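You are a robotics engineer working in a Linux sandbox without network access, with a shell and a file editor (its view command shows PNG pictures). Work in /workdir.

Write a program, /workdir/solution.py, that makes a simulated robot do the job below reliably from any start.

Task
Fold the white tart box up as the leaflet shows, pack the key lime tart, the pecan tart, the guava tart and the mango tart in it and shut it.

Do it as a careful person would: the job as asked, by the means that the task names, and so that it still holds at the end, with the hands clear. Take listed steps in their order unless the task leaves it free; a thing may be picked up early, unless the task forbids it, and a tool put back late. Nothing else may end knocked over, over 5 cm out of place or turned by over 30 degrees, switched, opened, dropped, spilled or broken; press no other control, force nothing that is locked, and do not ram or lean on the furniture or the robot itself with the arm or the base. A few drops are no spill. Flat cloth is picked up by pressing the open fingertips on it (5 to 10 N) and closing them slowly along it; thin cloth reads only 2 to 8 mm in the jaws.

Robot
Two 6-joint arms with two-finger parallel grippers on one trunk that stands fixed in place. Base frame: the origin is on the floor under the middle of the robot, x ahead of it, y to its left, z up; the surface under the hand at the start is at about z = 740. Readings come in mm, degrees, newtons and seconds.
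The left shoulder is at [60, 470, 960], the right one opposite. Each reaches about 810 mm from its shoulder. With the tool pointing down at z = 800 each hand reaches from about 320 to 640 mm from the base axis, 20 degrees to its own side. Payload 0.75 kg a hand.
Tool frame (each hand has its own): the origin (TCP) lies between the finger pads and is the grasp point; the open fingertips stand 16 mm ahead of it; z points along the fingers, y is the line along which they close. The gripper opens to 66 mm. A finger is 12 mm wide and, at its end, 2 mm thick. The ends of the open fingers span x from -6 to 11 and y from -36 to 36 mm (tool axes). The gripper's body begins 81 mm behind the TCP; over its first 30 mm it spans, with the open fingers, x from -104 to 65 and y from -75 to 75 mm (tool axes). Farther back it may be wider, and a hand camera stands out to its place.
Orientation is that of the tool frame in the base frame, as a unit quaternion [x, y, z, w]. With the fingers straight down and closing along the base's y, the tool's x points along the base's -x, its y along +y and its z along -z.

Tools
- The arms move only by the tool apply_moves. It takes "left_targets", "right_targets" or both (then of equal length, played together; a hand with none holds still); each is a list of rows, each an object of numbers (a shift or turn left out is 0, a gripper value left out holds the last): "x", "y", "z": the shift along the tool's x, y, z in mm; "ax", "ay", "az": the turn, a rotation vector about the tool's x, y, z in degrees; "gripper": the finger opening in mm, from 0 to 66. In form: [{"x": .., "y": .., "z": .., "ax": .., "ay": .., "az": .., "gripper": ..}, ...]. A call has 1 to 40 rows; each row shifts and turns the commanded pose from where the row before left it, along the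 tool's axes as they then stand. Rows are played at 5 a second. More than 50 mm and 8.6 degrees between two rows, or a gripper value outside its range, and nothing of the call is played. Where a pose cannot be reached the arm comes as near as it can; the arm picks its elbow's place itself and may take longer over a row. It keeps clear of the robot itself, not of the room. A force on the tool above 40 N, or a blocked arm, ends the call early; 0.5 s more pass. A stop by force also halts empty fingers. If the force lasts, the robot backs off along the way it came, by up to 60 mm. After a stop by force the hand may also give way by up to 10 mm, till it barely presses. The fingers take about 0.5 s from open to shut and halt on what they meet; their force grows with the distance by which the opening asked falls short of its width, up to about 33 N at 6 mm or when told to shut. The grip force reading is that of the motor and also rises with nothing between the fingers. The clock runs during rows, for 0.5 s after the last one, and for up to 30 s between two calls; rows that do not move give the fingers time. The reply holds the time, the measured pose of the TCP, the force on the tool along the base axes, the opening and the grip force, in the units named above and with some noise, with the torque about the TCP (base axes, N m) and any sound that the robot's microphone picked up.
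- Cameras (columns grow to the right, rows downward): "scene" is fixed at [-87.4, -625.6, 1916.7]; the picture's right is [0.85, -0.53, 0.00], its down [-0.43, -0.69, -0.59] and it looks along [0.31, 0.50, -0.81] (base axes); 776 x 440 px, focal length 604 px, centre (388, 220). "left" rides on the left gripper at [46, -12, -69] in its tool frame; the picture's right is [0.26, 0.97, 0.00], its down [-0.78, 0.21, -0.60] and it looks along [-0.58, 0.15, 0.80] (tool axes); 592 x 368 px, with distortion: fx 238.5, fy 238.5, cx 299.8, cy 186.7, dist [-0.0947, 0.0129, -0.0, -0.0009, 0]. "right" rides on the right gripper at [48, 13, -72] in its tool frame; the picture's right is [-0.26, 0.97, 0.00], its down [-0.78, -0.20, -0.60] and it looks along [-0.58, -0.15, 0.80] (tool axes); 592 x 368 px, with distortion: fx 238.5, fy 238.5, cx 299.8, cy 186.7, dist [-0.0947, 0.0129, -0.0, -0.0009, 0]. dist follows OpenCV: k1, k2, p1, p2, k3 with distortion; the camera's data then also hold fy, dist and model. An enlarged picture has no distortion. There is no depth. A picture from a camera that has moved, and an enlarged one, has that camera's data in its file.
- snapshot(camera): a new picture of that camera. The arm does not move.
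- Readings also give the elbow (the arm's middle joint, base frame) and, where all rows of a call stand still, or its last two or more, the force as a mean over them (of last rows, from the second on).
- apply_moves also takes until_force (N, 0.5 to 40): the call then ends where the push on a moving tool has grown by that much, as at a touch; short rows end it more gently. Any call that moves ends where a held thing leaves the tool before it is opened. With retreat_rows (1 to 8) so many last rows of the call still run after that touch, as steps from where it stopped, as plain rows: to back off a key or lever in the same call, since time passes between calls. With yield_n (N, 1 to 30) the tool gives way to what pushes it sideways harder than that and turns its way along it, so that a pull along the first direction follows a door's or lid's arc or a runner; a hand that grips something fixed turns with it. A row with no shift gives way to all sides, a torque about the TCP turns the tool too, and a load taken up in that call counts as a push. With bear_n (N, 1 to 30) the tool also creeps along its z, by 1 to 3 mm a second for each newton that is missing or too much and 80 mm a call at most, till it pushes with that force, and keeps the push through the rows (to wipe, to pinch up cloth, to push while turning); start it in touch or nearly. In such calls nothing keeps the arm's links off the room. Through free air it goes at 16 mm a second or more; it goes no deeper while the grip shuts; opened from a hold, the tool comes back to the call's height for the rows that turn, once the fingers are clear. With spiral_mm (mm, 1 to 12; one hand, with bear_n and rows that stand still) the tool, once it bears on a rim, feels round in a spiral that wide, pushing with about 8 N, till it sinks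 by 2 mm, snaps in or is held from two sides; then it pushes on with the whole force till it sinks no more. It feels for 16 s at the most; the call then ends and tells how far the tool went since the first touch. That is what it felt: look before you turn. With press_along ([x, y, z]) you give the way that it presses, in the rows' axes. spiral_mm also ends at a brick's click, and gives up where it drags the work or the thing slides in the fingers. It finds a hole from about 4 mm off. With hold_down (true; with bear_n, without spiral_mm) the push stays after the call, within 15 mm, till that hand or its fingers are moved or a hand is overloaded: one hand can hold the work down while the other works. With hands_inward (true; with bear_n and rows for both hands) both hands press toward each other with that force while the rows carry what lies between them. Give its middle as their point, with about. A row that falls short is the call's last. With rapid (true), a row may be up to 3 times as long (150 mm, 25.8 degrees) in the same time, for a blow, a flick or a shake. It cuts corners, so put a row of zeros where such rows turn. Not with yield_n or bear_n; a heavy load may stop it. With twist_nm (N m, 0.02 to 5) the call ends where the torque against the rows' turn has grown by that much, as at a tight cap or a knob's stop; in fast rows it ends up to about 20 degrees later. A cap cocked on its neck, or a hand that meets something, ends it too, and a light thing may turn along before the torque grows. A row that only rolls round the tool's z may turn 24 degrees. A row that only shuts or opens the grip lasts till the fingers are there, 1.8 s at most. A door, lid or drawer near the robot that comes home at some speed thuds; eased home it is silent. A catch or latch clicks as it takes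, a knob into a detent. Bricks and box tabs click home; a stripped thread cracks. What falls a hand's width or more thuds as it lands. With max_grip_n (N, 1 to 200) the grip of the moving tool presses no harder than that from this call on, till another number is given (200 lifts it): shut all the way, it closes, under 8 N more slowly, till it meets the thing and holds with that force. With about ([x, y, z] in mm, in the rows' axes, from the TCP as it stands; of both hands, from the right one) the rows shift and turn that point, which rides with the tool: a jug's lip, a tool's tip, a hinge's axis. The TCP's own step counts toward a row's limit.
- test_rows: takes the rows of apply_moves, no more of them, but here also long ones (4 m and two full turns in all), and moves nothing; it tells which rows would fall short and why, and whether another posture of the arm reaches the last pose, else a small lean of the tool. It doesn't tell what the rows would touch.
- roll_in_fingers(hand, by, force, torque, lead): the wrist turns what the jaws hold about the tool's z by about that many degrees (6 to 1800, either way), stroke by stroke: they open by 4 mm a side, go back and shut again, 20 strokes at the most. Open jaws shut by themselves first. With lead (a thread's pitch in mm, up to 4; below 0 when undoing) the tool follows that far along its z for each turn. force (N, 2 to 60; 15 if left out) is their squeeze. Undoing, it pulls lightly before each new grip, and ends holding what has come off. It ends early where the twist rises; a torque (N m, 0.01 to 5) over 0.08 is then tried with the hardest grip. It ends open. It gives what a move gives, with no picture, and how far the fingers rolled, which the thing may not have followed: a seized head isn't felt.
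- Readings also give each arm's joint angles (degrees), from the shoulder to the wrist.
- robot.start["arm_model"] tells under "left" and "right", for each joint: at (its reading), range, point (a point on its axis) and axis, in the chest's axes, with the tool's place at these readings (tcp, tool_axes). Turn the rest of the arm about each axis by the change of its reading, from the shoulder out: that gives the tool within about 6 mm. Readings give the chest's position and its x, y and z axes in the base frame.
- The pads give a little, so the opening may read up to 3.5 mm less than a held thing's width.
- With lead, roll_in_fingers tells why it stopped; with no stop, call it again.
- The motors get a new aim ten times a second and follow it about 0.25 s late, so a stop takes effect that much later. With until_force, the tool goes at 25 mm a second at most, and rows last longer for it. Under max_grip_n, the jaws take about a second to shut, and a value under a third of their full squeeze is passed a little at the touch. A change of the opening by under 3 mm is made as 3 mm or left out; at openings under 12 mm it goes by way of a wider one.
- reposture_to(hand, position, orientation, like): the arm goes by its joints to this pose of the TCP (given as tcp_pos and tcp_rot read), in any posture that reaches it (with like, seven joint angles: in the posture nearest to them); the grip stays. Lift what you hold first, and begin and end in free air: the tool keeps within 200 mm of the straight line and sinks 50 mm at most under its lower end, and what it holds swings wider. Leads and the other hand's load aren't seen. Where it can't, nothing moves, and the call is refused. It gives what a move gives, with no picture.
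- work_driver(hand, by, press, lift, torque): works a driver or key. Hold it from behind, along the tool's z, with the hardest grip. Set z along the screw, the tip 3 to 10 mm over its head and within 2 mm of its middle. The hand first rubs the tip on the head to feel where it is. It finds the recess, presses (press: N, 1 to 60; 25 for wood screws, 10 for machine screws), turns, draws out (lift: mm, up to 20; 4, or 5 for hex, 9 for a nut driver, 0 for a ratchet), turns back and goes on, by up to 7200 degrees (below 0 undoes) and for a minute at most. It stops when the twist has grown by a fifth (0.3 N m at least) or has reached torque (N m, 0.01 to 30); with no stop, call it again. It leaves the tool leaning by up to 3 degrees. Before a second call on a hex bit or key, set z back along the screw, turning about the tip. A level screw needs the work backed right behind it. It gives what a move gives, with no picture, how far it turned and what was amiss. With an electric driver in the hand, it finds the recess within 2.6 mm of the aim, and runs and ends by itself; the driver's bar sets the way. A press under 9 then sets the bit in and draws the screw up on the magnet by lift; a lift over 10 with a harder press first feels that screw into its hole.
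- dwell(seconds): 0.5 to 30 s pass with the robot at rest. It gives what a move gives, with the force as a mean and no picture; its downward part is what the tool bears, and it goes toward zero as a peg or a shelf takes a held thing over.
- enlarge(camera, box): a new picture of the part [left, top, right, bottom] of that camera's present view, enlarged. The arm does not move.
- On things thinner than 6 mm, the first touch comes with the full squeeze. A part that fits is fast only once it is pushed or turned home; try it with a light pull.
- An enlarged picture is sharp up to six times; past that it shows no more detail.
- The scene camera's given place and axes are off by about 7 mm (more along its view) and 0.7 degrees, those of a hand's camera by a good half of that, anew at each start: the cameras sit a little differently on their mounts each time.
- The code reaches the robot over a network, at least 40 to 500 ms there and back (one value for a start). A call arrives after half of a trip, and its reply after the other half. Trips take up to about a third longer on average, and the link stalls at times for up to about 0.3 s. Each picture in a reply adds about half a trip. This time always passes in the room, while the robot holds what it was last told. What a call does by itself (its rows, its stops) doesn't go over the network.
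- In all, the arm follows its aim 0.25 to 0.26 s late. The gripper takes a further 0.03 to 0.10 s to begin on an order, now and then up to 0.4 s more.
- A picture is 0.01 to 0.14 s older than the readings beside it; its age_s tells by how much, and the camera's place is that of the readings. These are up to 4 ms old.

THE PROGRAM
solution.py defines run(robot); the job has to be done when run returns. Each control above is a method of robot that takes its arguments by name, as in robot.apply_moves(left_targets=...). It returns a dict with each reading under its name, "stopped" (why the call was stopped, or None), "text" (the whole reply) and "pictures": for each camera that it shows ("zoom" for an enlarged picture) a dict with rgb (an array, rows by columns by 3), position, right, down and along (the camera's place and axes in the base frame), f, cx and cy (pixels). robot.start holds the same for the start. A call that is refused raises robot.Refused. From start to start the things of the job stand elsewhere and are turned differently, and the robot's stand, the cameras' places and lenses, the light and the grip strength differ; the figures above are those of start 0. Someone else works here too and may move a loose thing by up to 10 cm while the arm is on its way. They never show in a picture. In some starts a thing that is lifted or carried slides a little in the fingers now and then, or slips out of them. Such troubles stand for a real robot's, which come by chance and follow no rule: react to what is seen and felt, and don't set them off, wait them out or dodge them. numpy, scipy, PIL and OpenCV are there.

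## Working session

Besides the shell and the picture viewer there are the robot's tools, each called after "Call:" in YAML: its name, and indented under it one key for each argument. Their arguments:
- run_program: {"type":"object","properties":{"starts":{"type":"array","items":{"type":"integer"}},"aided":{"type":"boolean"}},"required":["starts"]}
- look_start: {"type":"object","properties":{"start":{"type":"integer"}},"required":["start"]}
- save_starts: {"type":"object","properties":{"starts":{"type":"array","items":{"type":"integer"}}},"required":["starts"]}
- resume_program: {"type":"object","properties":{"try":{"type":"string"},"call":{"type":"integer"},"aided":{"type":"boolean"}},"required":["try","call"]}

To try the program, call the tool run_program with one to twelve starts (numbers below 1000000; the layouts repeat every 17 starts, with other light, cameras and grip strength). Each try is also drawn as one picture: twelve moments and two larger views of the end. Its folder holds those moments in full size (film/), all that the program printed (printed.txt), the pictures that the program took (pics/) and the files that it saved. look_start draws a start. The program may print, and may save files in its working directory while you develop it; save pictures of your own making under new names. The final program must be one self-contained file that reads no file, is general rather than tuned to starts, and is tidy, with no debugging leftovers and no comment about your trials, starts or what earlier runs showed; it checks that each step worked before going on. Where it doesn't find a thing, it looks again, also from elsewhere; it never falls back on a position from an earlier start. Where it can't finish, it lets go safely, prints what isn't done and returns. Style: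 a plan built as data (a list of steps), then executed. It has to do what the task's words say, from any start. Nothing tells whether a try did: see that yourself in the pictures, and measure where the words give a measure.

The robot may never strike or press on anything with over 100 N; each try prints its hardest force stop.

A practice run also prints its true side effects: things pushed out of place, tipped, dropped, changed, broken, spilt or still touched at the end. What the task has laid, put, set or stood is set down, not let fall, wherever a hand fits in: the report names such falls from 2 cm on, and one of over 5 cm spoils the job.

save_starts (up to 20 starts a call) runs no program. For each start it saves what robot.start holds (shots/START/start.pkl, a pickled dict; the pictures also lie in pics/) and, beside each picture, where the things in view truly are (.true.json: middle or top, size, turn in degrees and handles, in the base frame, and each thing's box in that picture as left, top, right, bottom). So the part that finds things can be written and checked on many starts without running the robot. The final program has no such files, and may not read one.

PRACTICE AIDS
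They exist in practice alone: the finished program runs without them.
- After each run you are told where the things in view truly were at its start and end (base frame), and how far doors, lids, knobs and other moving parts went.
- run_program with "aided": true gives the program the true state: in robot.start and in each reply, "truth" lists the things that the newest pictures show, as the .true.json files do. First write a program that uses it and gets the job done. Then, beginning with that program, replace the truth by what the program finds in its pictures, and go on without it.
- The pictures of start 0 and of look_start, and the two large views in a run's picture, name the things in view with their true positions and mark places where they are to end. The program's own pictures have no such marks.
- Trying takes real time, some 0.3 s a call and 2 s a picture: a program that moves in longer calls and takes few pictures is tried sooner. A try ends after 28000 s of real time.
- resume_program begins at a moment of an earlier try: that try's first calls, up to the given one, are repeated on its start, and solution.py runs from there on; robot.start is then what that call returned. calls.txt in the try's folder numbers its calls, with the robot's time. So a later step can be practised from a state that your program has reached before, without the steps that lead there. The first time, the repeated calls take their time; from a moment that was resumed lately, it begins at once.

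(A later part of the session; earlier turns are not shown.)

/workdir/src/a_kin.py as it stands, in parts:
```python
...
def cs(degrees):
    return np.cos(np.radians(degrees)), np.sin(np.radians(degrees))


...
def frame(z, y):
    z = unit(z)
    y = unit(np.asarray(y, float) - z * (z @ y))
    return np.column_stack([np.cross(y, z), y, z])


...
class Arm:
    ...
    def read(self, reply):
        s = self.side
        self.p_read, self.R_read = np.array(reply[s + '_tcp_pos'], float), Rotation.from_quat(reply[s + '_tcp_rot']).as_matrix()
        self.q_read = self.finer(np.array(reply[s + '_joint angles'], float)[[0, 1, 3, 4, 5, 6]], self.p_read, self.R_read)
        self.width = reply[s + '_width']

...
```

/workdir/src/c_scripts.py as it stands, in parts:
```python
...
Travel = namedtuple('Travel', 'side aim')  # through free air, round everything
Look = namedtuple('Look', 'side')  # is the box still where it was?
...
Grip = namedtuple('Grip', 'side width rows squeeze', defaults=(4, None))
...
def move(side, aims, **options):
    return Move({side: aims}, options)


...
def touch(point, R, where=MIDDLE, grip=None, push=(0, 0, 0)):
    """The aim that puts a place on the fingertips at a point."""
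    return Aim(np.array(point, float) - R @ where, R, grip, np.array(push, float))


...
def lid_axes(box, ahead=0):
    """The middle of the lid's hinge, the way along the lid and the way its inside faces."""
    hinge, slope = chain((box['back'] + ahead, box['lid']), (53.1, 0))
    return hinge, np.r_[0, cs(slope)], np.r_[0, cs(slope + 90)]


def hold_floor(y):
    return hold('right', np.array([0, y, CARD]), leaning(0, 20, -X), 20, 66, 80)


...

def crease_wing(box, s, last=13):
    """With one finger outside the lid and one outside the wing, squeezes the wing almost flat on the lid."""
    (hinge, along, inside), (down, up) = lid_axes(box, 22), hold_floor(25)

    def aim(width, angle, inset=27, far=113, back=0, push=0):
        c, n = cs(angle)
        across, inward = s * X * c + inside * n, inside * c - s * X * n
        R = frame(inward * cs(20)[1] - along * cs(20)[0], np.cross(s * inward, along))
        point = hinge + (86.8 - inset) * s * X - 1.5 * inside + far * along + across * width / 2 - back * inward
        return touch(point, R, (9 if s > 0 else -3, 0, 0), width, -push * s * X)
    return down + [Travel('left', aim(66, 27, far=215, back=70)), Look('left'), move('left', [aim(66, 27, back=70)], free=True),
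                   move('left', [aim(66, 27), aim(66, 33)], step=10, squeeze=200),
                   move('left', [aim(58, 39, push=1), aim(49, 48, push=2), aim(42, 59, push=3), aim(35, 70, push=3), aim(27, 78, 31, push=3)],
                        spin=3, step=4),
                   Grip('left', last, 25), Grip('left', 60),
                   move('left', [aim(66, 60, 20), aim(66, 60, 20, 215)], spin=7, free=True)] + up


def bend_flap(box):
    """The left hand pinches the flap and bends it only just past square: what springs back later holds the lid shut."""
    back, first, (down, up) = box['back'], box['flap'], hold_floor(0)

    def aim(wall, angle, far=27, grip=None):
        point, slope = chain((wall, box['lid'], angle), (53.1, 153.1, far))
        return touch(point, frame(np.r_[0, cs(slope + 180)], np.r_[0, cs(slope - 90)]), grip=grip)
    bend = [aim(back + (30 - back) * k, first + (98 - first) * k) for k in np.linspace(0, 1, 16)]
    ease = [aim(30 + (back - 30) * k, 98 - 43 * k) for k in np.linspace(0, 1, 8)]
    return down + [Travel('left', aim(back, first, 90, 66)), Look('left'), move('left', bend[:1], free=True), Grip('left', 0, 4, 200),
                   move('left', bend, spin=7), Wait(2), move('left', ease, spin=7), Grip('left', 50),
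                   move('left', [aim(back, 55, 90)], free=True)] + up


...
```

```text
truly, at the end (base frame, mm): white tart box middle [312.0, 59.0, 741.0], turned 1.0 degrees; key lime tart middle [439.0, -245.0, 754.0], turned 90.0 degrees; white tart box inside top [312.0, 61.0, 743.0], turned 1.0 degrees; pecan tart middle [437.0, -161.0, 754.0], turned 116.0 degrees; mango tart middle [358.0, -162.0, 754.0], turned 165.0 degrees; white tart box wall top middle [313.0, -19.0, 795.0], turned to 90.3 degrees (shut 90.0, open 0.0); white tart box front wall middle [313.0, -23.0, 768.0], turned to 89.5 degrees (shut 90.0, open 0.0); white tart box inner wall middle [313.0, -16.0, 768.0], turned to 89.0 degrees (shut 90.0, open 0.0); white tart box right back ear middle [374.0, 139.0, 768.0], turned to 88.6 degrees (shut 90.0, open 0.0); white tart box right lid wing middle [408.0, 252.0, 809.0], turned to 58.6 degrees (shut 90.0, open 0.0); white tart box left front ear middle [251.0, -20.0, 768.0], turned to 89.6 degrees (shut 90.0, open 0.0); white tart box lid middle [310.0, 257.0, 793.0], turned to 21.6 degrees (shut 90.0, open 0.0); white tart box back wall middle [311.0, 167.0, 747.0], turned to 11.0 degrees (shut 90.0, open 0.0); white tart box left back ear middle [249.0, 138.0, 768.0], turned to 88.1 degrees (shut 90.0, open 0.0); white tart box right side middle [404.0, 60.0, 768.0], turned to 89.9 degrees (shut 90.0, open 0.0); white tart box left lid wing middle [212.0, 250.0, 809.0], turned to 57.8 degrees (shut 90.0, open 0.0)
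truly, parts that move: white tart box front wall turns from 90 (shut) to 0 (open) degrees: -0 at the start, -0.5 to 90.5 on the way, 89.5 at the end; white tart box wall top turns from 90 (shut) to 0 (open) degrees: -0 at the start, -0.1 to 97.8 on the way, 90.3 at the end; white tart box inner wall turns from 90 (shut) to 0 (open) degrees: -0 at the start, -0 to 111.4 on the way, 89 at the end; white tart box left front ear turns from 90 (shut) to 0 (open) degrees: -0 at the start, -71 to 152.6 on the way, 89.6 at the end; white tart box right front ear turns from 90 (shut) to 0 (open) degrees: -0 at the start, -73.5 to 152.5 on the way, 89.6 at the end; white tart box left side turns from 90 (shut) to 0 (open) degrees: 0 at the start, 0 to 158.7 on the way, 90.3 at the end; white tart box right side turns from 90 (shut) to 0 (open) degrees: 0 at the start, 0 to 159.5 on the way, 89.9 at the end; white tart box back wall turns from 90 (shut) to 0 (open) degrees: -0 at the start, -0.7 to 40.6 on the way, 11 at the end
roll the inner wall over: stopped in row 10 (right hand): the force on the tool passed its limit at 40 N (the readings are from after the stop); the commanded pose is now the measured one
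crease a wing: stopped in row 8 (right hand): the force on the tool passed its limit at 40 N (the readings are from after the stop); the commanded pose is now the measured one
crease a wing: stopped in row 8 (right hand): the force on the tool passed its limit at 40 N (the readings are from after the stop); the commanded pose is now the measured one
crease a wing: stopped in row 9 (right hand): the force on the tool passed its limit at 40 N (the readings are from after the stop); the commanded pose is now the measured one
crease a wing: stopped in row 6 (right hand): the force on the tool passed its limit at 40 N (the readings are from after the stop); the commanded pose is now the measured one
Not done: crease a wing
ended at step 21, call 436, 950s, real 987s, cpu 85s

start 9: the program ran to its end; ended at 1238 s after 528 calls; force stops 0; side effects: none; picture: runs/070_start9/film.png
truly, at the start (base frame, mm): white tart box middle [428.0, 91.0, 741.0], turned 15.0 degrees; key lime tart middle [439.0, -383.0, 754.0], turned 30.0 degrees; white tart box inside top [428.0, 93.0, 743.0], turned 15.0 degrees; pecan tart middle [510.0, -343.0, 754.0], turned 55.0 degrees; guava tart middle [398.0, -312.0, 754.0], turned 80.0 degrees; mango tart middle [469.0, -271.0, 754.0], turned 105.0 degrees; white tart box left side middle [314.0, 61.0, 741.0], turned to 0.0 degrees (shut 90.0, open 0.0); white tart box left front ear middle [342.0, -43.0, 741.0], turned to -0.0 degrees (shut 90.0, open 0.0); white tart box left back ear middle [286.0, 165.0, 741.0], turned to 0.0 degrees (shut 90.0, open 0.0); white tart box front wall middle [456.0, -13.0, 741.0], turned to -0.0 degrees (shut 90.0, open 0.0); white tart box back wall middle [400.0, 196.0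, 741.0], turned to -0.0 degrees (shut 90.0, open 0.0); white tart box wall top middle [464.0, -42.0, 741.0], turned to -0.0 degrees (shut 90.0, open 0.0); small baking tin middle [454.0, -327.0, 744.0], turned 30.0 degrees; white tart box inner wall middle [471.0, -70.0, 741.0], turned to -0.0 degrees (shut 90.0, open 0.0); white tart box right side middle [542.0, 122.0, 741.0], turned to 0.0 degrees (shut 90.0, open 0.0); white tart box right front ear middle [570.0, 18.0, 741.0], turned to -0.0 degrees (shut 90.0, open 0.0)
truly, at the end (base frame, mm): white tart box middle [343.0, 58.0, 741.0], turned -3.0 degrees; key lime tart middle [439.0, -383.0, 754.0], turned 30.0 degrees; white tart box inside top [343.0, 60.0, 743.0], turned -3.0 degrees; pecan tart middle [510.0, -343.0, 754.0], turned 55.0 degrees; guava tart middle [398.0, -312.0, 754.0], turned 80.0 degrees; mango tart middle [469.0, -271.0, 754.0], turned 105.0 degrees; white tart box wall top middle [339.0, -21.0, 795.0], turned to 90.4 degrees (shut 90.0, open 0.0); white tart box inner wall middle [339.0, -17.0, 768.0], turned to 88.8 degrees (shut 90.0, open 0.0); white tart box front wall middle [339.0, -24.0, 768.0], turned to 89.5 degrees (shut 90.0, open 0.0); white tart box left side middle [252.0, 62.0, 768.0], turned to 89.9 degrees (shut 90.0, open 0.0); white tart box left back ear middle [285.0, 138.0, 768.0], turned to 91.0 degrees (shut 90.0, open 0.0); white tart box right side middle [434.0, 54.0, 768.0], turned to 89.9 degrees (shut 90.0, open 0.0); white tart box right back ear middle [409.0, 133.0, 768.0], turned to 89.4 degrees (shut 90.0, open 0.0); white tart box back wall middle [348.0, 166.0, 744.0], turned to 5.1 degrees (shut 90.0, open 0.0); white tart box left lid wing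 middle [255.0, 266.0, 790.0], turned to 58.4 degrees (shut 90.0, open 0.0); white tart box right lid wing middle [450.0, 256.0, 790.0], turned to 58.2 degrees (shut 90.0, open 0.0)
truly, parts that move: white tart box left side turns from 90 (shut) to 0 (open) degrees: 0 at the start, 0 to 159.5 on the way, 89.9 at the end; white tart box left front ear turns from 90 (shut) to 0 (open) degrees: -0 at the start, -73.5 to 152.1 on the way, 89.6 at the end; white tart box left back ear turns from 90 (shut) to 0 (open) degrees: 0 at the start, -73.4 to 153.6 on the way, 91 at the end; white tart box front wall turns from 90 (shut) to 0 (open) degrees: -0 at the start, -0.9 to 90.5 on the way, 89.5 at the end; white tart box back wall turns from 90 (shut) to 0 (open) degrees: -0 at the start, -1 to 42.8 on the way, 5.1 at the end; white tart box wall top turns from 90 (shut) to 0 (open) degrees: -0 at the start, -0.1 to 98.3 on the way, 90.4 at the end; white tart box inner wall turns from 90 (shut) to 0 (open) degrees: -0 at the start, -0 to 110.3 on the way, 88.8 at the end; white tart box right side turns from 90 (shut) to 0 (open) degrees: 0 at the start, 0 to 159.7 on the way, 89.9 at the end
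fold an ear in: the box cannot be made out
fold an ear in: the box cannot be made out
fold an ear in: the box cannot be made out
fold an ear in: the box cannot be made out
fold a wing in: the box seems to have moved
crease a wing: the box seems to have moved
crease a wing: the box cannot be made out
crease a wing: the box cannot be made out
crease a wing: the box cannot be made out
Not done: crease a wing
ended at step 21, call 528, 1238s, real 1293s, cpu 164s

start 10: the program ran to its end; ended at 1121 s after 428 calls; force stops 3, the hardest at 42 N; side effects: none; picture: runs/070_start10/film.png
truly, at the start (base frame, mm): white tart box middle [302.0, 131.0, 741.0], turned -21.0 degrees; key lime tart middle [499.0, -329.0, 754.0], turned 97.0 degrees; white tart box inside top [303.0, 132.0, 743.0], turned -21.0 degrees; pecan tart middle [488.0, -247.0, 754.0], turned 122.0 degrees; guava tart middle [417.0, -339.0, 754.0], turned 147.0 degrees; mango tart middle [407.0, -258.0, 754.0], turned 172.0 degrees; small baking tin middle [453.0, -293.0, 744.0], turned 97.0 degrees; white tart box front wall middle [263.0, 29.0, 741.0], turned to -0.0 degrees (shut 90.0, open 0.0); white tart box wall top middle [253.0, 2.0, 741.0], turned to -0.0 degrees (shut 90.0, open 0.0); white tart box inner wall middle [242.0, -26.0, 741.0], turned to -0.0 degrees (shut 90.0, open 0.0); white tart box right front ear middle [374.0, -12.0, 741.0], turned to -0.0 degrees (shut 90.0, open 0.0); white tart box left front ear middle [153.0, 72.0, 741.0], turned to -0.0 degrees (shut 90.0, open 0.0); white tart box right side middle [412.0, 88.0, 741.0], turned to 0.0 degrees (shut 90.0, open 0.0); white tart box left side middle [192.0, 173.0, 741.0], turned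 to 0.0 degrees (shut 90.0, open 0.0); white tart box back wall middle [341.0, 232.0, 741.0], turned to -0.0 degrees (shut 90.0, open 0.0); white tart box right back ear middle [451.0, 189.0, 741.0], turned to 0.0 degrees (shut 90.0, open 0.0)
truly, at the end (base frame, mm): white tart box middle [344.0, 22.0, 741.0], turned -1.0 degrees; key lime tart middle [499.0, -329.0, 754.0], turned 97.0 degrees; white tart box inside top [344.0, 24.0, 743.0], turned -1.0 degrees; pecan tart middle [488.0, -247.0, 754.0], turned 122.0 degrees; guava tart middle [417.0, -339.0, 754.0], turned 147.0 degrees; mango tart middle [407.0, -258.0, 754.0], turned 172.0 degrees; white tart box wall top middle [343.0, -57.0, 794.0], turned to 91.2 degrees (shut 90.0, open 0.0); white tart box front wall middle [343.0, -60.0, 768.0], turned to 89.5 degrees (shut 90.0, open 0.0); white tart box inner wall middle [343.0, -53.0, 768.0], turned to 88.1 degrees (shut 90.0, open 0.0); white tart box right back ear middle [407.0, 100.0, 768.0], turned to 88.6 degrees (shut 90.0, open 0.0); white tart box right lid wing middle [444.0, 212.0, 810.0], turned to 59.2 degrees (shut 90.0, open 0.0); white tart box lid middle [346.0, 220.0, 794.0], turned to 20.4 degrees (shut 90.0, open 0.0); white tart box left front ear middle [281.0, -56.0, 768.0], turned to 89.6 degrees (shut 90.0, open 0.0); white tart box back wall middle [345.0, 130.0, 747.0], turned to 12.1 degrees (shut 90.0, open 0.0); white tart box left back ear middle [283.0, 102.0, 768.0], turned to 88.6 degrees (shut 90.0, open 0.0); white tart box right side middle [436.0, 21.0, 768.0], turned to 90.0 degrees (shut 90.0, open 0.0)
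truly, parts that move: white tart box front wall turns from 90 (shut) to 0 (open) degrees: -0 at the start, -2.8 to 90.5 on the way, 89.5 at the end; white tart box wall top turns from 90 (shut) to 0 (open) degrees: -0 at the start, -0 to 98.2 on the way, 91.2 at the end; white tart box inner wall turns from 90 (shut) to 0 (open) degrees: -0 at the start, -0 to 111.1 on the way, 88.1 at the end; white tart box right front ear turns from 90 (shut) to 0 (open) degrees: -0 at the start, -74.4 to 147.5 on the way, 89.6 at the end; white tart box left front ear turns from 90 (shut) to 0 (open) degrees: -0 at the start, -74.4 to 153.3 on the way, 89.6 at the end; white tart box right side turns from 90 (shut) to 0 (open) degrees: 0 at the start, 0 to 159.8 on the way, 90 at the end; white tart box left side turns from 90 (shut) to 0 (open) degrees: 0 at the start, 0 to 159.8 on the way, 90 at the end; white tart box back wall turns from 90 (shut) to 0 (open) degrees: -0 at the start, -1.4 to 42.2 on the way, 12.1 at the end
crease a wing: stopped in row 5 (right hand): the force on the tool passed its limit at 40 N (the readings are from after the stop); the commanded pose is now the measured one
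crease a wing: stopped in row 7 (right hand): the force on the tool passed its limit at 42 N (the readings are from after the stop); the commanded pose is now the measured one
crease a wing: stopped in row 5 (right hand): the force on the tool passed its limit at 40 N (the readings are from after the stop); the commanded pose is now the measured one
Not done: crease a wing
ended at step 21, call 428, 1120s, real 1103s, cpu 85s

start 12: the program ran to its end; ended at 285 s after 97 calls; force stops 0; side effects: none; picture: runs/070_start12/film.png
truly, at the start (base frame, mm): white tart box middle [319.0, 135.0, 741.0], turned 11.0 degrees; key lime tart middle [531.0, -278.0, 754.0], turned 31.0 degrees; white tart box inside top [319.0, 137.0, 743.0], turned 11.0 degrees; pecan tart middle [602.0, -236.0, 754.0], turned 56.0 degrees; guava tart middle [490.0, -207.0, 754.0], turned 81.0 degrees; mango tart middle [560.0, -165.0, 754.0], turned 106.0 degrees; white tart box front wall middle [339.0, 29.0, 741.0], turned to -0.0 degrees (shut 90.0, open 0.0); white tart box wall top middle [344.0, -1.0, 741.0], turned to -0.0 degrees (shut 90.0, open 0.0); white tart box inner wall middle [350.0, -30.0, 741.0], turned to -0.0 degrees (shut 90.0, open 0.0); white tart box right front ear middle [455.0, 51.0, 741.0], turned to -0.0 degrees (shut 90.0, open 0.0); white tart box right side middle [435.0, 157.0, 741.0], turned to 0.0 degrees (shut 90.0, open 0.0); white tart box left front ear middle [223.0, 8.0, 741.0], turned to -0.0 degrees (shut 90.0, open 0.0); white tart box left side middle [203.0, 113.0, 741.0], turned to 0.0 degrees (shut 90.0, open 0.0); white tart box back wall middle [299.0, 241.0, 741.0], turned to -0.0 degrees (shut 90.0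, open 0.0); white tart box right back ear middle [415.0, 262.0, 741.0], turned to 0.0 degrees (shut 90.0, open 0.0); white tart box left back ear middle [183.0, 219.0, 741.0], turned to 0.0 degrees (shut 90.0, open 0.0)
truly, at the end (base frame, mm): white tart box middle [319.0, 135.0, 741.0], turned 11.0 degrees; key lime tart middle [531.0, -278.0, 754.0], turned 31.0 degrees; white tart box inside top [319.0, 137.0, 743.0], turned 11.0 degrees; white tart box front wall middle [339.0, 29.0, 741.0], turned to -0.0 degrees (shut 90.0, open 0.0); white tart box wall top middle [344.0, -1.0, 741.0], turned to -0.0 degrees (shut 90.0, open 0.0); white tart box inner wall middle [350.0, -30.0, 741.0], turned to -0.0 degrees (shut 90.0, open 0.0); white tart box left front ear middle [223.0, 8.0, 741.0], turned to -0.0 degrees (shut 90.0, open 0.0); white tart box left side middle [203.0, 113.0, 741.0], turned to 0.0 degrees (shut 90.0, open 0.0); white tart box right front ear middle [455.0, 51.0, 741.0], turned to -0.0 degrees (shut 90.0, open 0.0); white tart box right side middle [435.0, 157.0, 741.0], turned to 0.0 degrees (shut 90.0, open 0.0); white tart box back wall middle [299.0, 241.0, 741.0], turned to -0.0 degrees (shut 90.0, open 0.0); white tart box left back ear middle [183.0, 219.0, 741.0], turned to 0.0 degrees (shut 90.0, open 0.0); white tart box right back ear middle [415.0, 262.0, 741.0], turned to 0.0 degrees (shut 90.0, open 0.0); white tart box lid middle [280.0, 343.0, 741.0], turned to 0.0 degrees (shut 90.0, open 0.0); white tart box right lid wing middle [385.0, 366.0, 741.0], turned to 0.0 degrees (shut 90.0, open 0.0); white tart box left lid wing middle [174.0, 326.0, 741.0], turned to 0.0 degrees (shut 90.0, open 0.0)
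truly, parts that move: white tart box front wall turns from 90 (shut) to 0 (open) degrees: -0 at the start, -0 to -0 on the way, -0 at the end; white tart box wall top turns from 90 (shut) to 0 (open) degrees: -0 at the start, -0 to -0 on the way, -0 at the end; white tart box inner wall turns from 90 (shut) to 0 (open) degrees: -0 at the start, -0 to -0 on the way, -0 at the end; white tart box right front ear turns from 90 (shut) to 0 (open) degrees: -0 at the start, -0 to -0 on the way, -0 at the end; white tart box right side turns from 90 (shut) to 0 (open) degrees: 0 at the start, 0 to 0 on the way, 0 at the end; white tart box left front ear turns from 90 (shut) to 0 (open) degrees: -0 at the start, -0 to -0 on the way, -0 at the end; white tart box left side turns from 90 (shut) to 0 (open) degrees: 0 at the start, 0 to 0 on the way, 0 at the end; white tart box back wall turns from 90 (shut) to 0 (open) degrees: -0 at the start, -0 to -0 on the way, -0 at the end
calibrate the arms: the views of the blank disagree
calibrate the arms: the views of the blank disagree
calibrate the arms: the views of the blank disagree
calibrate the arms: the views of the blank disagree
Not done: calibrate the arms
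ended at step 2, call 97, 283s, real 252s, cpu 44s

start 14: the program ran to its end; ended at 1227 s after 477 calls; force stops 3, the hardest at 41 N; side effects: tb sheet was pushed out of place; picture: runs/070_start14/film.png
truly, at the start (base frame, mm): white tart box middle [502.0, 264.0, 741.0], turned 3.0 degrees; key lime tart middle [340.0, 20.0, 754.0], turned -111.0 degrees; white tart box inside top [502.0, 266.0, 743.0], turned 3.0 degrees; pecan tart middle [310.0, -57.0, 754.0], turned -86.0 degrees; guava tart middle [416.0, -10.0, 754.0], turned -61.0 degrees; mango tart middle [387.0, -86.0, 754.0], turned -36.0 degrees; small baking tin middle [363.0, -33.0, 744.0], turned -111.0 degrees; white tart box left side middle [384.0, 257.0, 741.0], turned to 0.0 degrees (shut 90.0, open 0.0); white tart box left back ear middle [378.0, 365.0, 741.0], turned to 0.0 degrees (shut 90.0, open 0.0); white tart box left front ear middle [391.0, 150.0, 741.0], turned to -0.0 degrees (shut 90.0, open 0.0); white tart box back wall middle [496.0, 372.0, 741.0], turned to -0.0 degrees (shut 90.0, open 0.0); white tart box front wall middle [509.0, 156.0, 741.0], turned to -0.0 degrees (shut 90.0, open 0.0); white tart box left lid wing middle [383.0, 472.0, 741.0], turned to 0.0 degrees (shut 90.0, open 0.0); white tart box wall top middle [510.0, 126.0, 741.0], turned to -0.0 degrees (shut 90.0, open 0.0); white tart box inner wall middle [512.0, 97.0, 741.0], turned to -0.0 degrees (shut 90.0, open 0.0); white tart box lid middle [490.0, 475.0, 741.0], turned to 0.0 degrees (shut 90.0, open 0.0)
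truly, at the end (base frame, mm): white tart box middle [342.0, 14.0, 741.0], turned 0.0 degrees; key lime tart middle [338.0, -153.0, 754.0], turned -92.0 degrees; white tart box inside top [342.0, 15.0, 743.0], turned 0.0 degrees; pecan tart middle [332.0, -238.0, 754.0], turned -67.0 degrees; guava tart middle [399.0, -153.0, 754.0], turned -37.0 degrees; mango tart middle [403.0, -237.0, 754.0], turned -12.0 degrees; white tart box wall top middle [341.0, -65.0, 795.0], turned to 89.8 degrees (shut 90.0, open 0.0); white tart box front wall middle [341.0, -68.0, 768.0], turned to 89.5 degrees (shut 90.0, open 0.0); white tart box inner wall middle [341.0, -61.0, 768.0], turned to 89.4 degrees (shut 90.0, open 0.0); white tart box right back ear middle [405.0, 92.0, 768.0], turned to 88.9 degrees (shut 90.0, open 0.0); white tart box right lid wing middle [441.0, 209.0, 803.0], turned to 59.3 degrees (shut 90.0, open 0.0); white tart box lid middle [344.0, 215.0, 786.0], turned to 18.7 degrees (shut 90.0, open 0.0); white tart box back wall middle [343.0, 122.0, 746.0], turned to 9.4 degrees (shut 90.0, open 0.0); white tart box left back ear middle [280.0, 93.0, 768.0], turned to 88.9 degrees (shut 90.0, open 0.0); small baking tin middle [368.0, -198.0, 744.0], turned -90.0 degrees; white tart box left lid wing middle [246.0, 211.0, 803.0], turned to 58.6 degrees (shut 90.0, open 0.0)
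truly, parts that move: white tart box left side turns from 90 (shut) to 0 (open) degrees: 0 at the start, 0 to 160.3 on the way, 90 at the end; white tart box left back ear turns from 90 (shut) to 0 (open) degrees: 0 at the start, -76.2 to 152.8 on the way, 88.9 at the end; white tart box left front ear turns from 90 (shut) to 0 (open) degrees: -0 at the start, -76.3 to 153.5 on the way, 89.6 at the end; white tart box back wall turns from 90 (shut) to 0 (open) degrees: -0 at the start, -1 to 75.2 on the way, 9.4 at the end; white tart box front wall turns from 90 (shut) to 0 (open) degrees: -0 at the start, -3.1 to 90.5 on the way, 89.5 at the end; white tart box left lid wing turns from 90 (shut) to 0 (open) degrees: 0 at the start, -0.1 to 105.8 on the way, 58.6 at the end; white tart box wall top turns from 90 (shut) to 0 (open) degrees: -0 at the start, -0.1 to 98.1 on the way, 89.8 at the end; white tart box inner wall turns from 90 (shut) to 0 (open) degrees: -0 at the start, -0 to 109.4 on the way, 89.4 at the end
crease a wing: stopped in row 5 (right hand): the force on the tool passed its limit at 40 N (the readings are from after the stop); the commanded pose is now the measured one
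crease a wing: stopped in row 7 (right hand): the force on the tool passed its limit at 40 N (the readings are from after the stop); the commanded pose is now the measured one
crease a wing: stopped in row 7 (right hand): the force on the tool passed its limit at 41 N (the readings are from after the stop); the commanded pose is now the measured one
Not done: crease a wing
ended at step 21, call 477, 1226s, real 1176s, cpu 90s

start 16: the program ran to its end; ended at 1105 s after 446 calls; force stops 0; side effects: tb sheet was pushed out of place; picture: runs/070_start16/film.png
truly, at the start (base frame, mm): white tart box middle [417.0, 365.0, 741.0], turned 17.0 degrees; key lime tart middle [372.0, -65.0, 754.0], turned -61.0 degrees; white tart box inside top [416.0, 367.0, 743.0], turned 17.0 degrees; pecan tart middle [411.0, -137.0, 754.0], turned -36.0 degrees; guava tart middle [444.0, -26.0, 754.0], turned -11.0 degrees; mango tart middle [483.0, -98.0, 754.0], turned 14.0 degrees; small baking tin middle [427.0, -82.0, 744.0], turned -61.0 degrees; white tart box left front ear middle [335.0, 228.0, 741.0], turned to -0.0 degrees (shut 90.0, open 0.0); white tart box front wall middle [448.0, 262.0, 741.0], turned to -0.0 degrees (shut 90.0, open 0.0); white tart box wall top middle [457.0, 233.0, 741.0], turned to -0.0 degrees (shut 90.0, open 0.0); white tart box inner wall middle [465.0, 205.0, 741.0], turned to -0.0 degrees (shut 90.0, open 0.0); white tart box left side middle [303.0, 331.0, 741.0], turned to 0.0 degrees (shut 90.0, open 0.0); white tart box right front ear middle [561.0, 297.0, 741.0], turned to -0.0 degrees (shut 90.0, open 0.0); white tart box left back ear middle [272.0, 434.0, 741.0], turned to 0.0 degrees (shut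 90.0, open 0.0); white tart box back wall middle [385.0, 469.0, 741.0], turned to -0.0 degrees (shut 90.0, open 0.0); white tart box right side middle [530.0, 400.0, 741.0], turned to 0.0 degrees (shut 90.0, open 0.0)
truly, at the end (base frame, mm): white tart box middle [312.0, 72.0, 741.0], turned -10.0 degrees; key lime tart middle [396.0, -154.0, 754.0], turned -91.0 degrees; white tart box inside top [313.0, 74.0, 743.0], turned -10.0 degrees; pecan tart middle [395.0, -236.0, 754.0], turned -68.0 degrees; guava tart middle [454.0, -150.0, 754.0], turned -35.0 degrees; mango tart middle [462.0, -236.0, 754.0], turned -12.0 degrees; white tart box wall top middle [298.0, -5.0, 795.0], turned to 88.9 degrees (shut 90.0, open 0.0); white tart box inner wall middle [299.0, -2.0, 769.0], turned to 90.3 degrees (shut 90.0, open 0.0); white tart box front wall middle [298.0, -9.0, 768.0], turned to 89.5 degrees (shut 90.0, open 0.0); white tart box left side middle [222.0, 88.0, 768.0], turned to 89.9 degrees (shut 90.0, open 0.0); white tart box left back ear middle [265.0, 160.0, 768.0], turned to 89.2 degrees (shut 90.0, open 0.0); white tart box right side middle [402.0, 56.0, 768.0], turned to 89.9 degrees (shut 90.0, open 0.0); white tart box right back ear middle [387.0, 139.0, 768.0], turned to 89.0 degrees (shut 90.0, open 0.0); white tart box back wall middle [330.0, 174.0, 756.0], turned to 33.9 degrees (shut 90.0, open 0.0); white tart box right lid wing middle [444.0, 256.0, 793.0], turned to 59.1 degrees (shut 90.0, open 0.0); white tart box left lid wing middle [252.0, 290.0, 793.0], turned to 58.1 degrees (shut 90.0, open 0.0)
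truly, parts that move: white tart box left front ear turns from 90 (shut) to 0 (open) degrees: -0 at the start, -66.6 to 153.6 on the way, 89.6 at the end; white tart box front wall turns from 90 (shut) to 0 (open) degrees: -0 at the start, -2.4 to 90.5 on the way, 89.5 at the end; white tart box wall top turns from 90 (shut) to 0 (open) degrees: -0 at the start, -0.2 to 97.7 on the way, 88.9 at the end; white tart box inner wall turns from 90 (shut) to 0 (open) degrees: -0 at the start, -0 to 110.6 on the way, 90.3 at the end; white tart box left side turns from 90 (shut) to 0 (open) degrees: 0 at the start, 0 to 157.3 on the way, 89.9 at the end; white tart box right front ear turns from 90 (shut) to 0 (open) degrees: -0 at the start, -73.4 to 148.4 on the way, 89.6 at the end; white tart box left back ear turns from 90 (shut) to 0 (open) degrees: 0 at the start, -66.5 to 153.4 on the way, 89.2 at the end; white tart box back wall turns from 90 (shut) to 0 (open) degrees: -0 at the start, -1.2 to 91.2 on the way, 33.9 at the end
crease a wing: the box cannot be made out
crease a wing: the box seems to have moved
crease a wing: the box cannot be made out
crease a wing: the box cannot be made out
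crease a wing: the box cannot be made out
Not done: crease a wing
ended at step 21, call 446, 1104s, real 1119s, cpu 113s

start 28: the program ran to its end; ended at 799 s after 371 calls; force stops 2, the hardest at 40 N; side effects: none; picture: runs/070_start28/film.png
truly, at the start (base frame, mm): white tart box middle [301.0, 155.0, 741.0], turned -10.0 degrees; key lime tart middle [408.0, -141.0, 754.0], turned -62.0 degrees; white tart box inside top [302.0, 157.0, 743.0], turned -10.0 degrees; pecan tart middle [447.0, -213.0, 754.0], turned -37.0 degrees; guava tart middle [481.0, -102.0, 754.0], turned -12.0 degrees; mango tart middle [519.0, -175.0, 754.0], turned 13.0 degrees; white tart box right side middle [418.0, 134.0, 741.0], turned to 0.0 degrees (shut 90.0, open 0.0); white tart box right back ear middle [437.0, 240.0, 741.0], turned to 0.0 degrees (shut 90.0, open 0.0); white tart box back wall middle [321.0, 262.0, 741.0], turned to -0.0 degrees (shut 90.0, open 0.0); tart box leaflet middle [606.0, 199.0, 873.0], turned -102.0 degrees; white tart box right front ear middle [398.0, 28.0, 741.0], turned to -0.0 degrees (shut 90.0, open 0.0); white tart box front wall middle [282.0, 49.0, 741.0], turned to -0.0 degrees (shut 90.0, open 0.0); white tart box wall top middle [276.0, 19.0, 741.0], turned to -0.0 degrees (shut 90.0, open 0.0); white tart box right lid wing middle [446.0, 347.0, 741.0], turned to 0.0 degrees (shut 90.0, open 0.0); white tart box left side middle [185.0, 176.0, 741.0], turned to 0.0 degrees (shut 90.0, open 0.0); white tart box inner wall middle [271.0, -10.0, 741.0], turned to -0.0 degrees (shut 90.0, open 0.0)
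truly, at the end (base frame, mm): white tart box middle [342.0, -23.0, 741.0], turned -4.0 degrees; key lime tart middle [420.0, -162.0, 754.0], turned -87.0 degrees; white tart box inside top [342.0, -21.0, 743.0], turned -4.0 degrees; pecan tart middle [427.0, -243.0, 754.0], turned -65.0 degrees; guava tart middle [494.0, -156.0, 754.0], turned -34.0 degrees; mango tart middle [503.0, -241.0, 754.0], turned -12.0 degrees; white tart box inner wall middle [334.0, -119.0, 806.0], turned to 72.5 degrees (shut 90.0, open 0.0); white tart box wall top middle [333.0, -138.0, 786.0], turned to 16.2 degrees (shut 90.0, open 0.0); white tart box front wall middle [334.0, -121.0, 762.0], turned to 51.6 degrees (shut 90.0, open 0.0); white tart box right front ear middle [397.0, -106.0, 767.0], turned to 88.5 degrees (shut 90.0, open 0.0); white tart box right back ear middle [409.0, 52.0, 767.0], turned to 87.3 degrees (shut 90.0, open 0.0); white tart box left front ear middle [270.0, -98.0, 771.0], turned to 86.4 degrees (shut 90.0, open 0.0); white tart box left back ear middle [282.0, 61.0, 771.0], turned to 88.0 degrees (shut 90.0, open 0.0); white tart box back wall middle [350.0, 85.0, 742.0], turned to 0.0 degrees (shut 90.0, open 0.0); small baking tin middle [465.0, -202.0, 744.0], turned -88.0 degrees; white tart box right side middle [432.0, -30.0, 768.0], turned to 91.8 degrees (shut 90.0, open 0.0)
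truly, parts that move: white tart box right side turns from 90 (shut) to 0 (open) degrees: 0 at the start, 0 to 160 on the way, 91.8 at the end; white tart box right back ear turns from 90 (shut) to 0 (open) degrees: 0 at the start, -73 to 153.2 on the way, 87.3 at the end; white tart box back wall turns from 90 (shut) to 0 (open) degrees: -0 at the start, -1.8 to 1.6 on the way, 0 at the end; white tart box right front ear turns from 90 (shut) to 0 (open) degrees: -0 at the start, -75.1 to 146.7 on the way, 88.5 at the end; white tart box front wall turns from 90 (shut) to 0 (open) degrees: -0 at the start, -2.8 to 90.8 on the way, 51.6 at the end; white tart box wall top turns from 90 (shut) to 0 (open) degrees: -0 at the start, -0.1 to 34.6 on the way, 16.2 at the end; white tart box right lid wing turns from 90 (shut) to 0 (open) degrees: 0 at the start, 0 to 0.6 on the way, 0.6 at the end; white tart box left side turns from 90 (shut) to 0 (open) degrees: 0 at the start, 0 to 147.9 on the way, 89.7 at the end
raise a side: stopped in row 26 (left hand): the force on the tool passed its limit at 40 N (the readings are from after the stop); the commanded pose is now the measured one
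raise a side: stopped in row 26 (left hand): the force on the tool passed its limit at 40 N (the readings are from after the stop); the commanded pose is now the measured one
Not done: roll the inner wall over
ended at step 15, call 371, 799s, real 876s, cpu 84s
```

```bash
cd /workdir; sed -n '/STEP 18/,/STEP 21/p' runs/070_start1/log.txt | cut -c1-190 | grep -v refine | head -64; sed -n '/STEP 21/,+16p' runs/070_start1/log.txt | cut -c1-190 | head -17
```

```text
#252 t=674 STEP 18 raise the back wall
#253 t=681    go L [-28.5 325.7 302.1] e=[-0.2 -0.6  2.1] w=66.0 | x=329 y=53 yaw=-4
#254 t=687    go L [  2.6 328.9 183.6] e=[-0.4 -0.3 -0.1] w=0.0 | x=329 y=53 yaw=-4
#255 t=691    go R [  3.3 -80.1  83.5] e=[ 0.3 -0.1 -1.5] w=39.9 | x=329 y=53 yaw=-4
#257 t=693    go R [  3.4 -80.7  32.2] e=[ 0.4 -0.7  0.2] w=39.9 | x=329 y=53 yaw=-4
#258 t=695    go R [  3.4 -81.7  30.9] e=[ 0.4 -1.7 -1.1] w=8.6 | x=329 y=51 yaw=-4
#259 t=699    go R [  1.2 -98.1  28.3] e=[-1.8 -1.5 -1.8] w=8.6 | x=327 y=43 yaw=-3
#260 t=701    go L [  2.7 227.  150.4] e=[-0.3  0.9 -0.6] w=0.0 | x=327 y=43 yaw=-4
#261 t=705    go L [  4.7 237.  106.3] e=[1.7 0.9 0.2] w=0.0 R [  3.3 -81.7  31. ] e=[ 0.3 -1.7 -1. ] w=8.6 | lid=13 x=331 y=52 yaw=-4
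#262 t=711    go L [  3.9  41.8 188.8] e=[ 0.9  1.3 -0.7] w=0.0 | lid=14 x=331 y=52 yaw=-5
#264 t=721    go L [  1.4 308.3 164. ] e=[-1.6 -0.4  1.1] w=0.0 | x=331 y=52 yaw=-5
#265 t=723    go R [  3.6 -80.6  30.7] e=[ 0.6 -0.6 -1.3] w=8.6 | x=331 y=52 yaw=-5
#266 t=725    go R [  4.3 -79.2  31.9] e=[ 1.3  0.8 -0.1] w=40.6 | x=331 y=52 yaw=-5
#267 t=726    go R [  4.3 -78.7  88.2] e=[1.3 1.3 3.2] w=40.6 | x=331 y=52 yaw=-5
#268 t=729    go R [ 26.5 -93.8 173.8] e=[-1.2 -1.8 -2.1] w=66.0 | lid=-0 x=331 y=52 yaw=-4
#269 t=734    go L [ 14.5 178.8 301.5] e=[ 0.5  1.  -0.7] w=66.0 | lid=-0 x=331 y=52 yaw=-5
#271 t=734   fit(44) 0.72/282 x=337.6 y=51.4 yaw=-4.7 back=38.4 lid=3.4 ['132/0.74', '102/0.69'] err lid=+3.4 side-=-2.7 x=+6.7 y=-1.0 yaw=-0.2 4.3s
#271 t=734   -> ok 
#271 t=734 STEP 19 fold a wing in
#272 t=744    go R [ 2.5 35.  87.3] e=[2.5 1.6 1.2] w=66.0 | x=331 y=52 yaw=-4
#274 t=747    go R [-2.3 32.9 16.3] e=[-2.3 -0.5 -0.7] w=66.0 | x=331 y=52 yaw=-4
#275 t=749    go R [-1.6 32.8  4.3] e=[-1.6 -0.6 -1.8] w=66.0 | x=331 y=52 yaw=-4
#277 t=760    go L [113.3 258.6 157.7] e=[-0.5 -0.8 -0. ] w=60.1 | x=331 y=53 yaw=-4
#279 t=762    go L [112.6 206.2 110.9] e=[-1.2 -0.2  0.5] w=60.1 | x=331 y=53 yaw=-4
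#280 t=765    go L [112.7 205.2 109.1] e=[-1.1 -1.2 -1.3] w=1.7 | x=331 y=53 yaw=-4
#281 t=769    go L [ 81.2 189.6 128.2] e=[ 2.7  0.3 -1.4] w=1.7 | back=43 lid=-3 flap=-19 wing+=106 x=331 y=53 yaw=-5
#283 t=775    go L [ 95.5 190.1 128.3] e=[-0.5  0.6 -1. ] w=1.7 | back=44 lid=-4 flap=-7 wing+=70 x=331 y=53 yaw=-4
#284 t=777    go L [ 96.  190.2 128.9] e=[-0.1  0.7 -0.5] w=23.8 | flap=-7 wing+=60 x=331 y=53 yaw=-4
#285 t=779    go L [ 96.3 265.  196.3] e=[ 0.3  0.2 -0.4] w=23.8 | flap=-7 x=331 y=53 yaw=-4
#286 t=782    go R [ 0.4 33.3 87.9] e=[ 0.4 -0.2  1.8] w=66.0 | flap=-7 x=331 y=53 yaw=-4
#287 t=785    go R [ 31.1 -79.5 188.8] e=[-0.2  0.2 -0.5] w=66.0 | lid=-2 flap=-7 x=331 y=53 yaw=-4
#288 t=788    go L [ -3.2 201.  300.4] e=[0.3 2.2 1.2] w=66.0 | lid=-2 flap=-7 x=331 y=53 yaw=-4
#290 t=788   fit(44) 0.79/290 x=339.3 y=52.0 yaw=-4.1 wing+=56.7 ['51/0.98'] err flap=+7.2 wing+=-2.8 side-=-3.4 x=+8.1 y=-1.5 yaw=+0.2 0.5s
#290 t=788   -> ok 
#290 t=788 STEP 20 fold a wing in
#291 t=794    go R [-0.4 31.2 85.2] e=[-0.4 -2.2 -0.9] w=66.0 | x=331 y=53 yaw=-4
#293 t=796    go R [-0.2 33.9 15. ] e=[-0.2  0.5 -2.1] w=66.0 | x=331 y=53 yaw=-4
#294 t=799    go R [-0.7 33.2  4.2] e=[-0.7 -0.2 -1.9] w=65.7 | x=332 y=55 yaw=-4
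#295 t=804    go L [-114.1  266.8  148.9] e=[-0.3 -1.   1.3] w=60.1 | flap=-7 x=332 y=55 yaw=-4
#297 t=806    go L [-114.6  210.3  105.3] e=[-0.8 -0.9  0.6] w=60.1 | x=332 y=55 yaw=-4
#298 t=808    go L [-115.   210.3  103.4] e=[-1.2 -0.8 -1.3] w=1.7 | x=332 y=55 yaw=-4
#299 t=812    go L [-78.  195.1 124.9] e=[ 0.4 -0.5 -0.3] w=2.0 | flap=-14 wing-=105 x=332 y=55 yaw=-5
#301 t=818    go L [-95.7 195.7 124.6] e=[ 0.3 -0.1 -0.3] w=1.7 | flap=-7 wing-=70 x=332 y=55 yaw=-4
#302 t=820    go L [-95.6 195.7 125.4] e=[ 0.5 -0.2  0.5] w=23.8 | flap=-7 wing-=59 x=332 y=55 yaw=-4
#303 t=822    go L [-97.  275.9 186.8] e=[-0.9 -0.4  0.8] w=23.8 | flap=-7 x=332 y=55 yaw=-4
#304 t=825    go R [ 0.  35.2 88. ] e=[0.  1.8 1.9] w=66.0 | flap=-7 x=331 y=55 yaw=-5
#305 t=828    go R [ 29.9 -80.5 188.5] e=[-0.7 -0.5 -0.7] w=66.0 | flap=-7 x=331 y=55 yaw=-5
#306 t=831    go L [ -1.  202.3 296.9] e=[ 0.6  3.5 -2.4] w=66.0 | flap=-7 x=331 y=55 yaw=-5
#308 t=831   fit(44) 0.82/293 x=339.5 y=53.9 yaw=-4.4 wing-=57.7 ['47/0.64'] err flap=+7.2 wing+=-2.7 side-=-3.5 x=+8.2 y=-1.2 yaw=+0.2 0.5s
#308 t=831   -> ok 
#308 t=831 STEP 21 crease a wing
#308 t=831 STEP 21 crease a wing
#309 t=836    go R [-0.4 33.8 85.4] e=[-0.4  0.3 -0.6] w=66.0 | x=331 y=55 yaw=-5
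#310 t=836   refine box right 0.37/37 [338.7  54.9  -4.6] moved [-0.8  1.  -0.2] err flap=+7.2 wing+=-2.7 side-=-3.5 x=+7.3 y=-0.3 yaw=+0.1
#311 t=839    go R [-3.1 32.9 18.3] e=[-3.1 -0.5  1.2] w=66.0 | x=331 y=55 yaw=-5
#312 t=841    go R [-2.5 33.   4.4] e=[-2.5 -0.5 -1.7] w=65.7 | x=332 y=57 yaw=-4
#313 t=844    go L [126.7 264.5 198.6] e=[ 1.9  1.3 -0.8] w=66.0 | x=332 y=57 yaw=-4
#314 t=844   refine box left 0.63/130 [341.   57.8  -4.4] moved [1.6 3.9 0.1] err side-=-3.5 x=+8.7 y=+1.1 yaw=+0.1
#315 t=846    go L [131.  227.9 121.1] e=[ 6.2 18.5  8.4] w=66.0 | back=35 x=332 y=57 yaw=-6
#316 t=849    go L [ 89.3 148.2 142.7] e=[-2.8 -5.3 -4.7] w=66.0 | back=6 x=332 y=57 yaw=-5
#317 t=853    go L [ 59.  146.6 142.5] e=[-7.9 -6.3 -5.2] w=27.1 | back=6 x=332 y=57 yaw=-5
#318 t=859    go L [ 58.7 146.8 143.3] e=[-8.2 -6.1 -4.4] w=12.9 | back=6 x=332 y=57 yaw=-5
#319 t=861    go L [ 58.6 146.8 143.6] e=[-8.2 -6.2 -4.1] w=60.1 | back=6 x=332 y=57 yaw=-5
#320 t=864    go L [ 88.7 191.2 235.9] e=[-1.9 -4.6 -5.3] w=66.0 | back=6 x=332 y=57 yaw=-5
#321 t=867    go R [ 0.5 35.9 88.5] e=[0.5 2.5 2.4] w=66.0 | back=6 x=332 y=58 yaw=-5
#322 t=870    go R [ 29.9 -81.2 188.2] e=[-1.1 -1.3 -1. ] w=66.0 | lid=16 flap=-6 wing+=60 x=332 y=58 yaw=-5
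#323 t=874    go L [ 12.8 175.3 301.7] e=[ 1.3 -2.7 -0.5] w=66.0 | flap=-6 x=332 y=58 yaw=-5
#325 t=874   fit(44) 0.53/216 x=341.0 y=56.9 yaw=-5.7 wing+=90.2 ['11/0.19'] err lid=-23.6 flap=+6.0 wing+=+30.7 side-=-4.8 x=+8.8 y=-0.9 yaw=-0.6 1.3s
```

```bash
cd /workdir; python3 - <<'P'
s=open('src/c_scripts.py').read()
a=s.index('def crease_wing'); b=s.index('def bend_flap')
s=s[:a]+'''def crease_wing(box, s):
    """One finger lifts the lid against its spring; the other, outside the wing, squeezes the wing almost flat on it."""
    down, up = hold_floor(25)

    def aim(width, angle, inset=27, far=113, back=0, push=0, lifted=21):
        (hinge, along, inside), (c, n) = lid_axes(box, lifted), cs(angle)
        across, inward = s * X * c + inside * n, inside * c - s * X * n
        R = frame(inward * cs(20)[1] - along * cs(20)[0], np.cross(s * inward, along))
        point = hinge + (86.8 - inset) * s * X - 1.5 * inside + far * along + across * width / 2 - back * inward
        return touch(point, R, (9 if s > 0 else -3, 0, 0), width, -push * s * X)
    squeeze = [aim(58, 39, push=1), aim(49, 48, push=2), aim(42, 59, push=3), aim(35, 70, push=3), aim(27, 78, 31, push=3)]
    return down + [Travel('left', aim(66, 27, far=215, back=70, lifted=10)), Look('left'),
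                   move('left', [aim(66, 27, back=70, lifted=10)], free=True),
                   move('left', [aim(66, 27, lifted=10), aim(66, 33)], step=10, squeeze=200), move('left', squeeze, spin=3, step=4),
                   Grip('left', 13, 25), Grip('left', 60),
                   move('left', [aim(66, 60, 20, lifted=12), aim(66, 60, 20, 215, lifted=12)], spin=7, free=True)] + up


'''+s[b:]
open('src/c_scripts.py','w').write(s)
P
for k in 2 12; do grep -v "  go" runs/070_start$k/log.txt | cut -c1-150 | head -32; done
```

```text
#0 t=0 STEP 0 find the leaflet
#1 t=0   refine leaflet None 1.00/144 [605.1 111.2 -11.3] moved [-2.9  7.2  0.7] 
#1 t=0   -> ok 
#1 t=0 STEP 1 find the blank
#2 t=0   refine box None 1.00/210 [288.7 143.9   9.9] moved [-3.3 15.9 -2.1] err x=-6.3 y=-5.7 yaw=-0.3
#2 t=0   -> ok 
#2 t=0 STEP 2 calibrate the arms
#5 t=11   refine box left 0.78/82 [312.5 129.6  10.9] moved [-6.2 15.6  1. ] err x=+17.5 y=-20.1 yaw=+0.7
#5 t=11   calibrate miss 0.44 err x=+1.8 y=-3.4 yaw=-0.1
#7 t=16   refine box left 0.78/134 [279.5 156.6   9.9] moved [ 2.8  0.4 -0.2] err x=-15.4 y=+7.0 yaw=-0.3
#7 t=16   calibrate miss 1.25 err x=-5.2 y=+2.1 yaw=+2.2
#9 t=21   refine box left 0.98/97 [283.5 153.5   9.9] moved [3.8 1.7 1.5] err x=-11.5 y=+3.9 yaw=-0.3
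#9 t=21   calibrate miss 1.77 err x=-6.2 y=+2.7 yaw=+1.1
#11 t=24   refine box left 0.88/98 [288.2 153.4  11.4] moved [-0.6  1.1  0.1] err x=-6.8 y=+3.7 yaw=+1.2
#11 t=24   calibrate miss 1.87 err x=-6.6 y=+3.3 yaw=+0.6
#13 t=30   refine box left 0.52/64 [285.4 152.6  11.4] moved [-2.9 -0.4  0.6] err x=-9.6 y=+3.0 yaw=+1.3
#16 t=44   refine box right 0.68/112 [293.9 155.3   9.9] moved [-4.4  2.3 -0.9] err x=-1.1 y=+5.6 yaw=-0.3
#16 t=44   calibrate miss 1.88 err x=-11.0 y=+5.7 yaw=-0.1
#18 t=49   refine box right 0.69/149 [283.6 148.    9.9] moved [-0.3  2.7 -0.2] err x=-11.3 y=-1.6 yaw=-0.2
#18 t=49   calibrate miss 1.88 err x=-10.2 y=+4.2 yaw=+0.2
#20 t=55   refine box right 0.87/85 [283.4 155.1  10.5] moved [-1.3  1.2  0.2] err x=-11.5 y=+5.4 yaw=+0.3
#20 t=55   calibrate miss 1.87 err x=-7.8 y=+4.1 yaw=+0.6
#22 t=60   refine box right 0.66/79 [286.9 152.3  10.7] moved [-0.2 -1.5 -0. ] err x=-8.1 y=+2.6 yaw=+0.5
#22 t=60   calibrate miss 1.87 err x=-7.4 y=+3.7 yaw=+0.7
#24 t=63   refine box right 0.70/69 [285.4 153.4  11. ] moved [-2.2  0.   0.1] err x=-9.6 y=+3.8 yaw=+0.8
#24 t=63   calibrate miss 1.87 err x=-7.5 y=+3.8 yaw=+0.7
#25 t=63   refine box None 0.99/208 [288.7 143.8   9.9] moved [-3.3 15.8 -2.1] err x=-6.3 y=-5.8 yaw=-0.3
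#25 t=63   -> FAILED the views of the blank disagree
#25 t=63   errors left [0. 0. 0. 0. 0. 0. 0. 0. 0. 0. 0. 0. 0. 0. 0. 0. 0.]
#25 t=63   errors right [0. 0. 0. 0. 0. 0. 0. 0. 0. 0. 0. 0. 0. 0. 0. 0. 0.]
#25 t=63 STEP 2 calibrate the arms
#28 t=80   refine box left 0.75/80 [312.6 127.8  10.8] moved [-6.  14.   0.9] err x=+17.7 y=-21.8 yaw=+0.7
#0 t=0 STEP 0 find the leaflet
#1 t=0   refine leaflet None 0.99/142 [620.9 296.6  -8.4] moved [-11.1  12.6   0.6] 
#1 t=0   -> ok 
#1 t=0 STEP 1 find the blank
#2 t=0   refine box None 0.98/227 [316.2 147.1  10.7] moved [ 0.2 19.1 -1.3] err x=-2.5 y=+10.4 yaw=+0.1
#2 t=0   -> ok 
#2 t=0 STEP 2 calibrate the arms
#5 t=14   refine box left 0.65/56 [301.9 131.8   5.2] moved [-4.3  4.7  2.5] err x=-16.8 y=-4.9 yaw=-5.4
#5 t=14   calibrate miss 0.32 err x=-20.9 y=+7.5 yaw=-3.3
#7 t=20   refine box left 0.44/40 [280.9 185.1  11.6] moved [ 3.1 -9.1  0.3] err x=-37.7 y=+48.5 yaw=+1.0
#9 t=28   refine box left 0.97/83 [294.  138.1   9.1] moved [ 6.2 -6.1 -2.3] err x=-24.6 y=+1.4 yaw=-1.6
#9 t=28   calibrate miss 1.01 err x=-9.9 y=+1.4 yaw=+1.0
#11 t=31   refine box left 0.99/84 [305.5 138.5  12.1] moved [-3.3 -9.6  0.4] err x=-13.2 y=+1.8 yaw=+1.5
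#11 t=31   calibrate miss 2.67 err x=-9.5 y=-0.8 yaw=-1.7
#13 t=37   refine box left 0.72/71 [328.2 123.   11. ] moved [-10.9  -2.9  -1.9] err x=+9.5 y=-13.6 yaw=+0.4
#13 t=37   calibrate miss 2.16 err x=-13.1 y=+0.9 yaw=-5.1
#16 t=49   refine box right 0.60/98 [322.2 107.3  12.6] moved [-3.4  9.7 -1. ] err x=+3.5 y=-29.4 yaw=+2.0
#16 t=49   calibrate miss 2.18 err x=+2.4 y=+3.3 yaw=-2.4
#18 t=54   refine box right 0.82/176 [322.2 151.1   8.5] moved [1.1 1.2 0.2] err x=+3.5 y=+14.4 yaw=-2.2
#18 t=54   calibrate miss 2.18 err x=+4.1 y=+7.6 yaw=-2.2
#20 t=60   refine box right 0.60/56 [328.5 138.9   8.2] moved [ 5.7 -5.4 -0.3] err x=+9.8 y=+2.2 yaw=-2.5
#20 t=60   calibrate miss 2.18 err x=+4.0 y=+8.2 yaw=-2.4
#22 t=63   refine box right 0.80/74 [320.2 147.5   8.1] moved [-2.6  2.6 -0.2] err x=+1.5 y=+10.8 yaw=-2.6
#22 t=63   calibrate miss 2.16 err x=+5.7 y=+5.0 yaw=-1.4
#24 t=67   refine box right 0.78/66 [325.  143.1   9.2] moved [ 0.6  1.5 -0.1] err x=+6.4 y=+6.5 yaw=-1.5
#24 t=67   calibrate miss 2.15 err x=+7.1 y=+5.6 yaw=-1.0
#25 t=67   refine box None 0.91/210 [316.5 147.   10.7] moved [ 0.5 19.  -1.3] err x=-2.2 y=+10.3 yaw=+0.0
#25 t=67   -> FAILED the views of the blank disagree
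#25 t=67   errors left [0. 0. 0. 0. 0. 0. 0. 0. 0. 0. 0. 0. 0. 0. 0. 0. 0.]
#25 t=67   errors right [0. 0. 0. 0. 0. 0. 0. 0. 0. 0. 0. 0. 0. 0. 0. 0. 0.]
#25 t=67 STEP 2 calibrate the arms
#29 t=87   refine box left 0.68/57 [311.9 130.6   7.4] moved [-4.6  3.5  0.7] err x=-6.8 y=-6.1 yaw=-3.3
```

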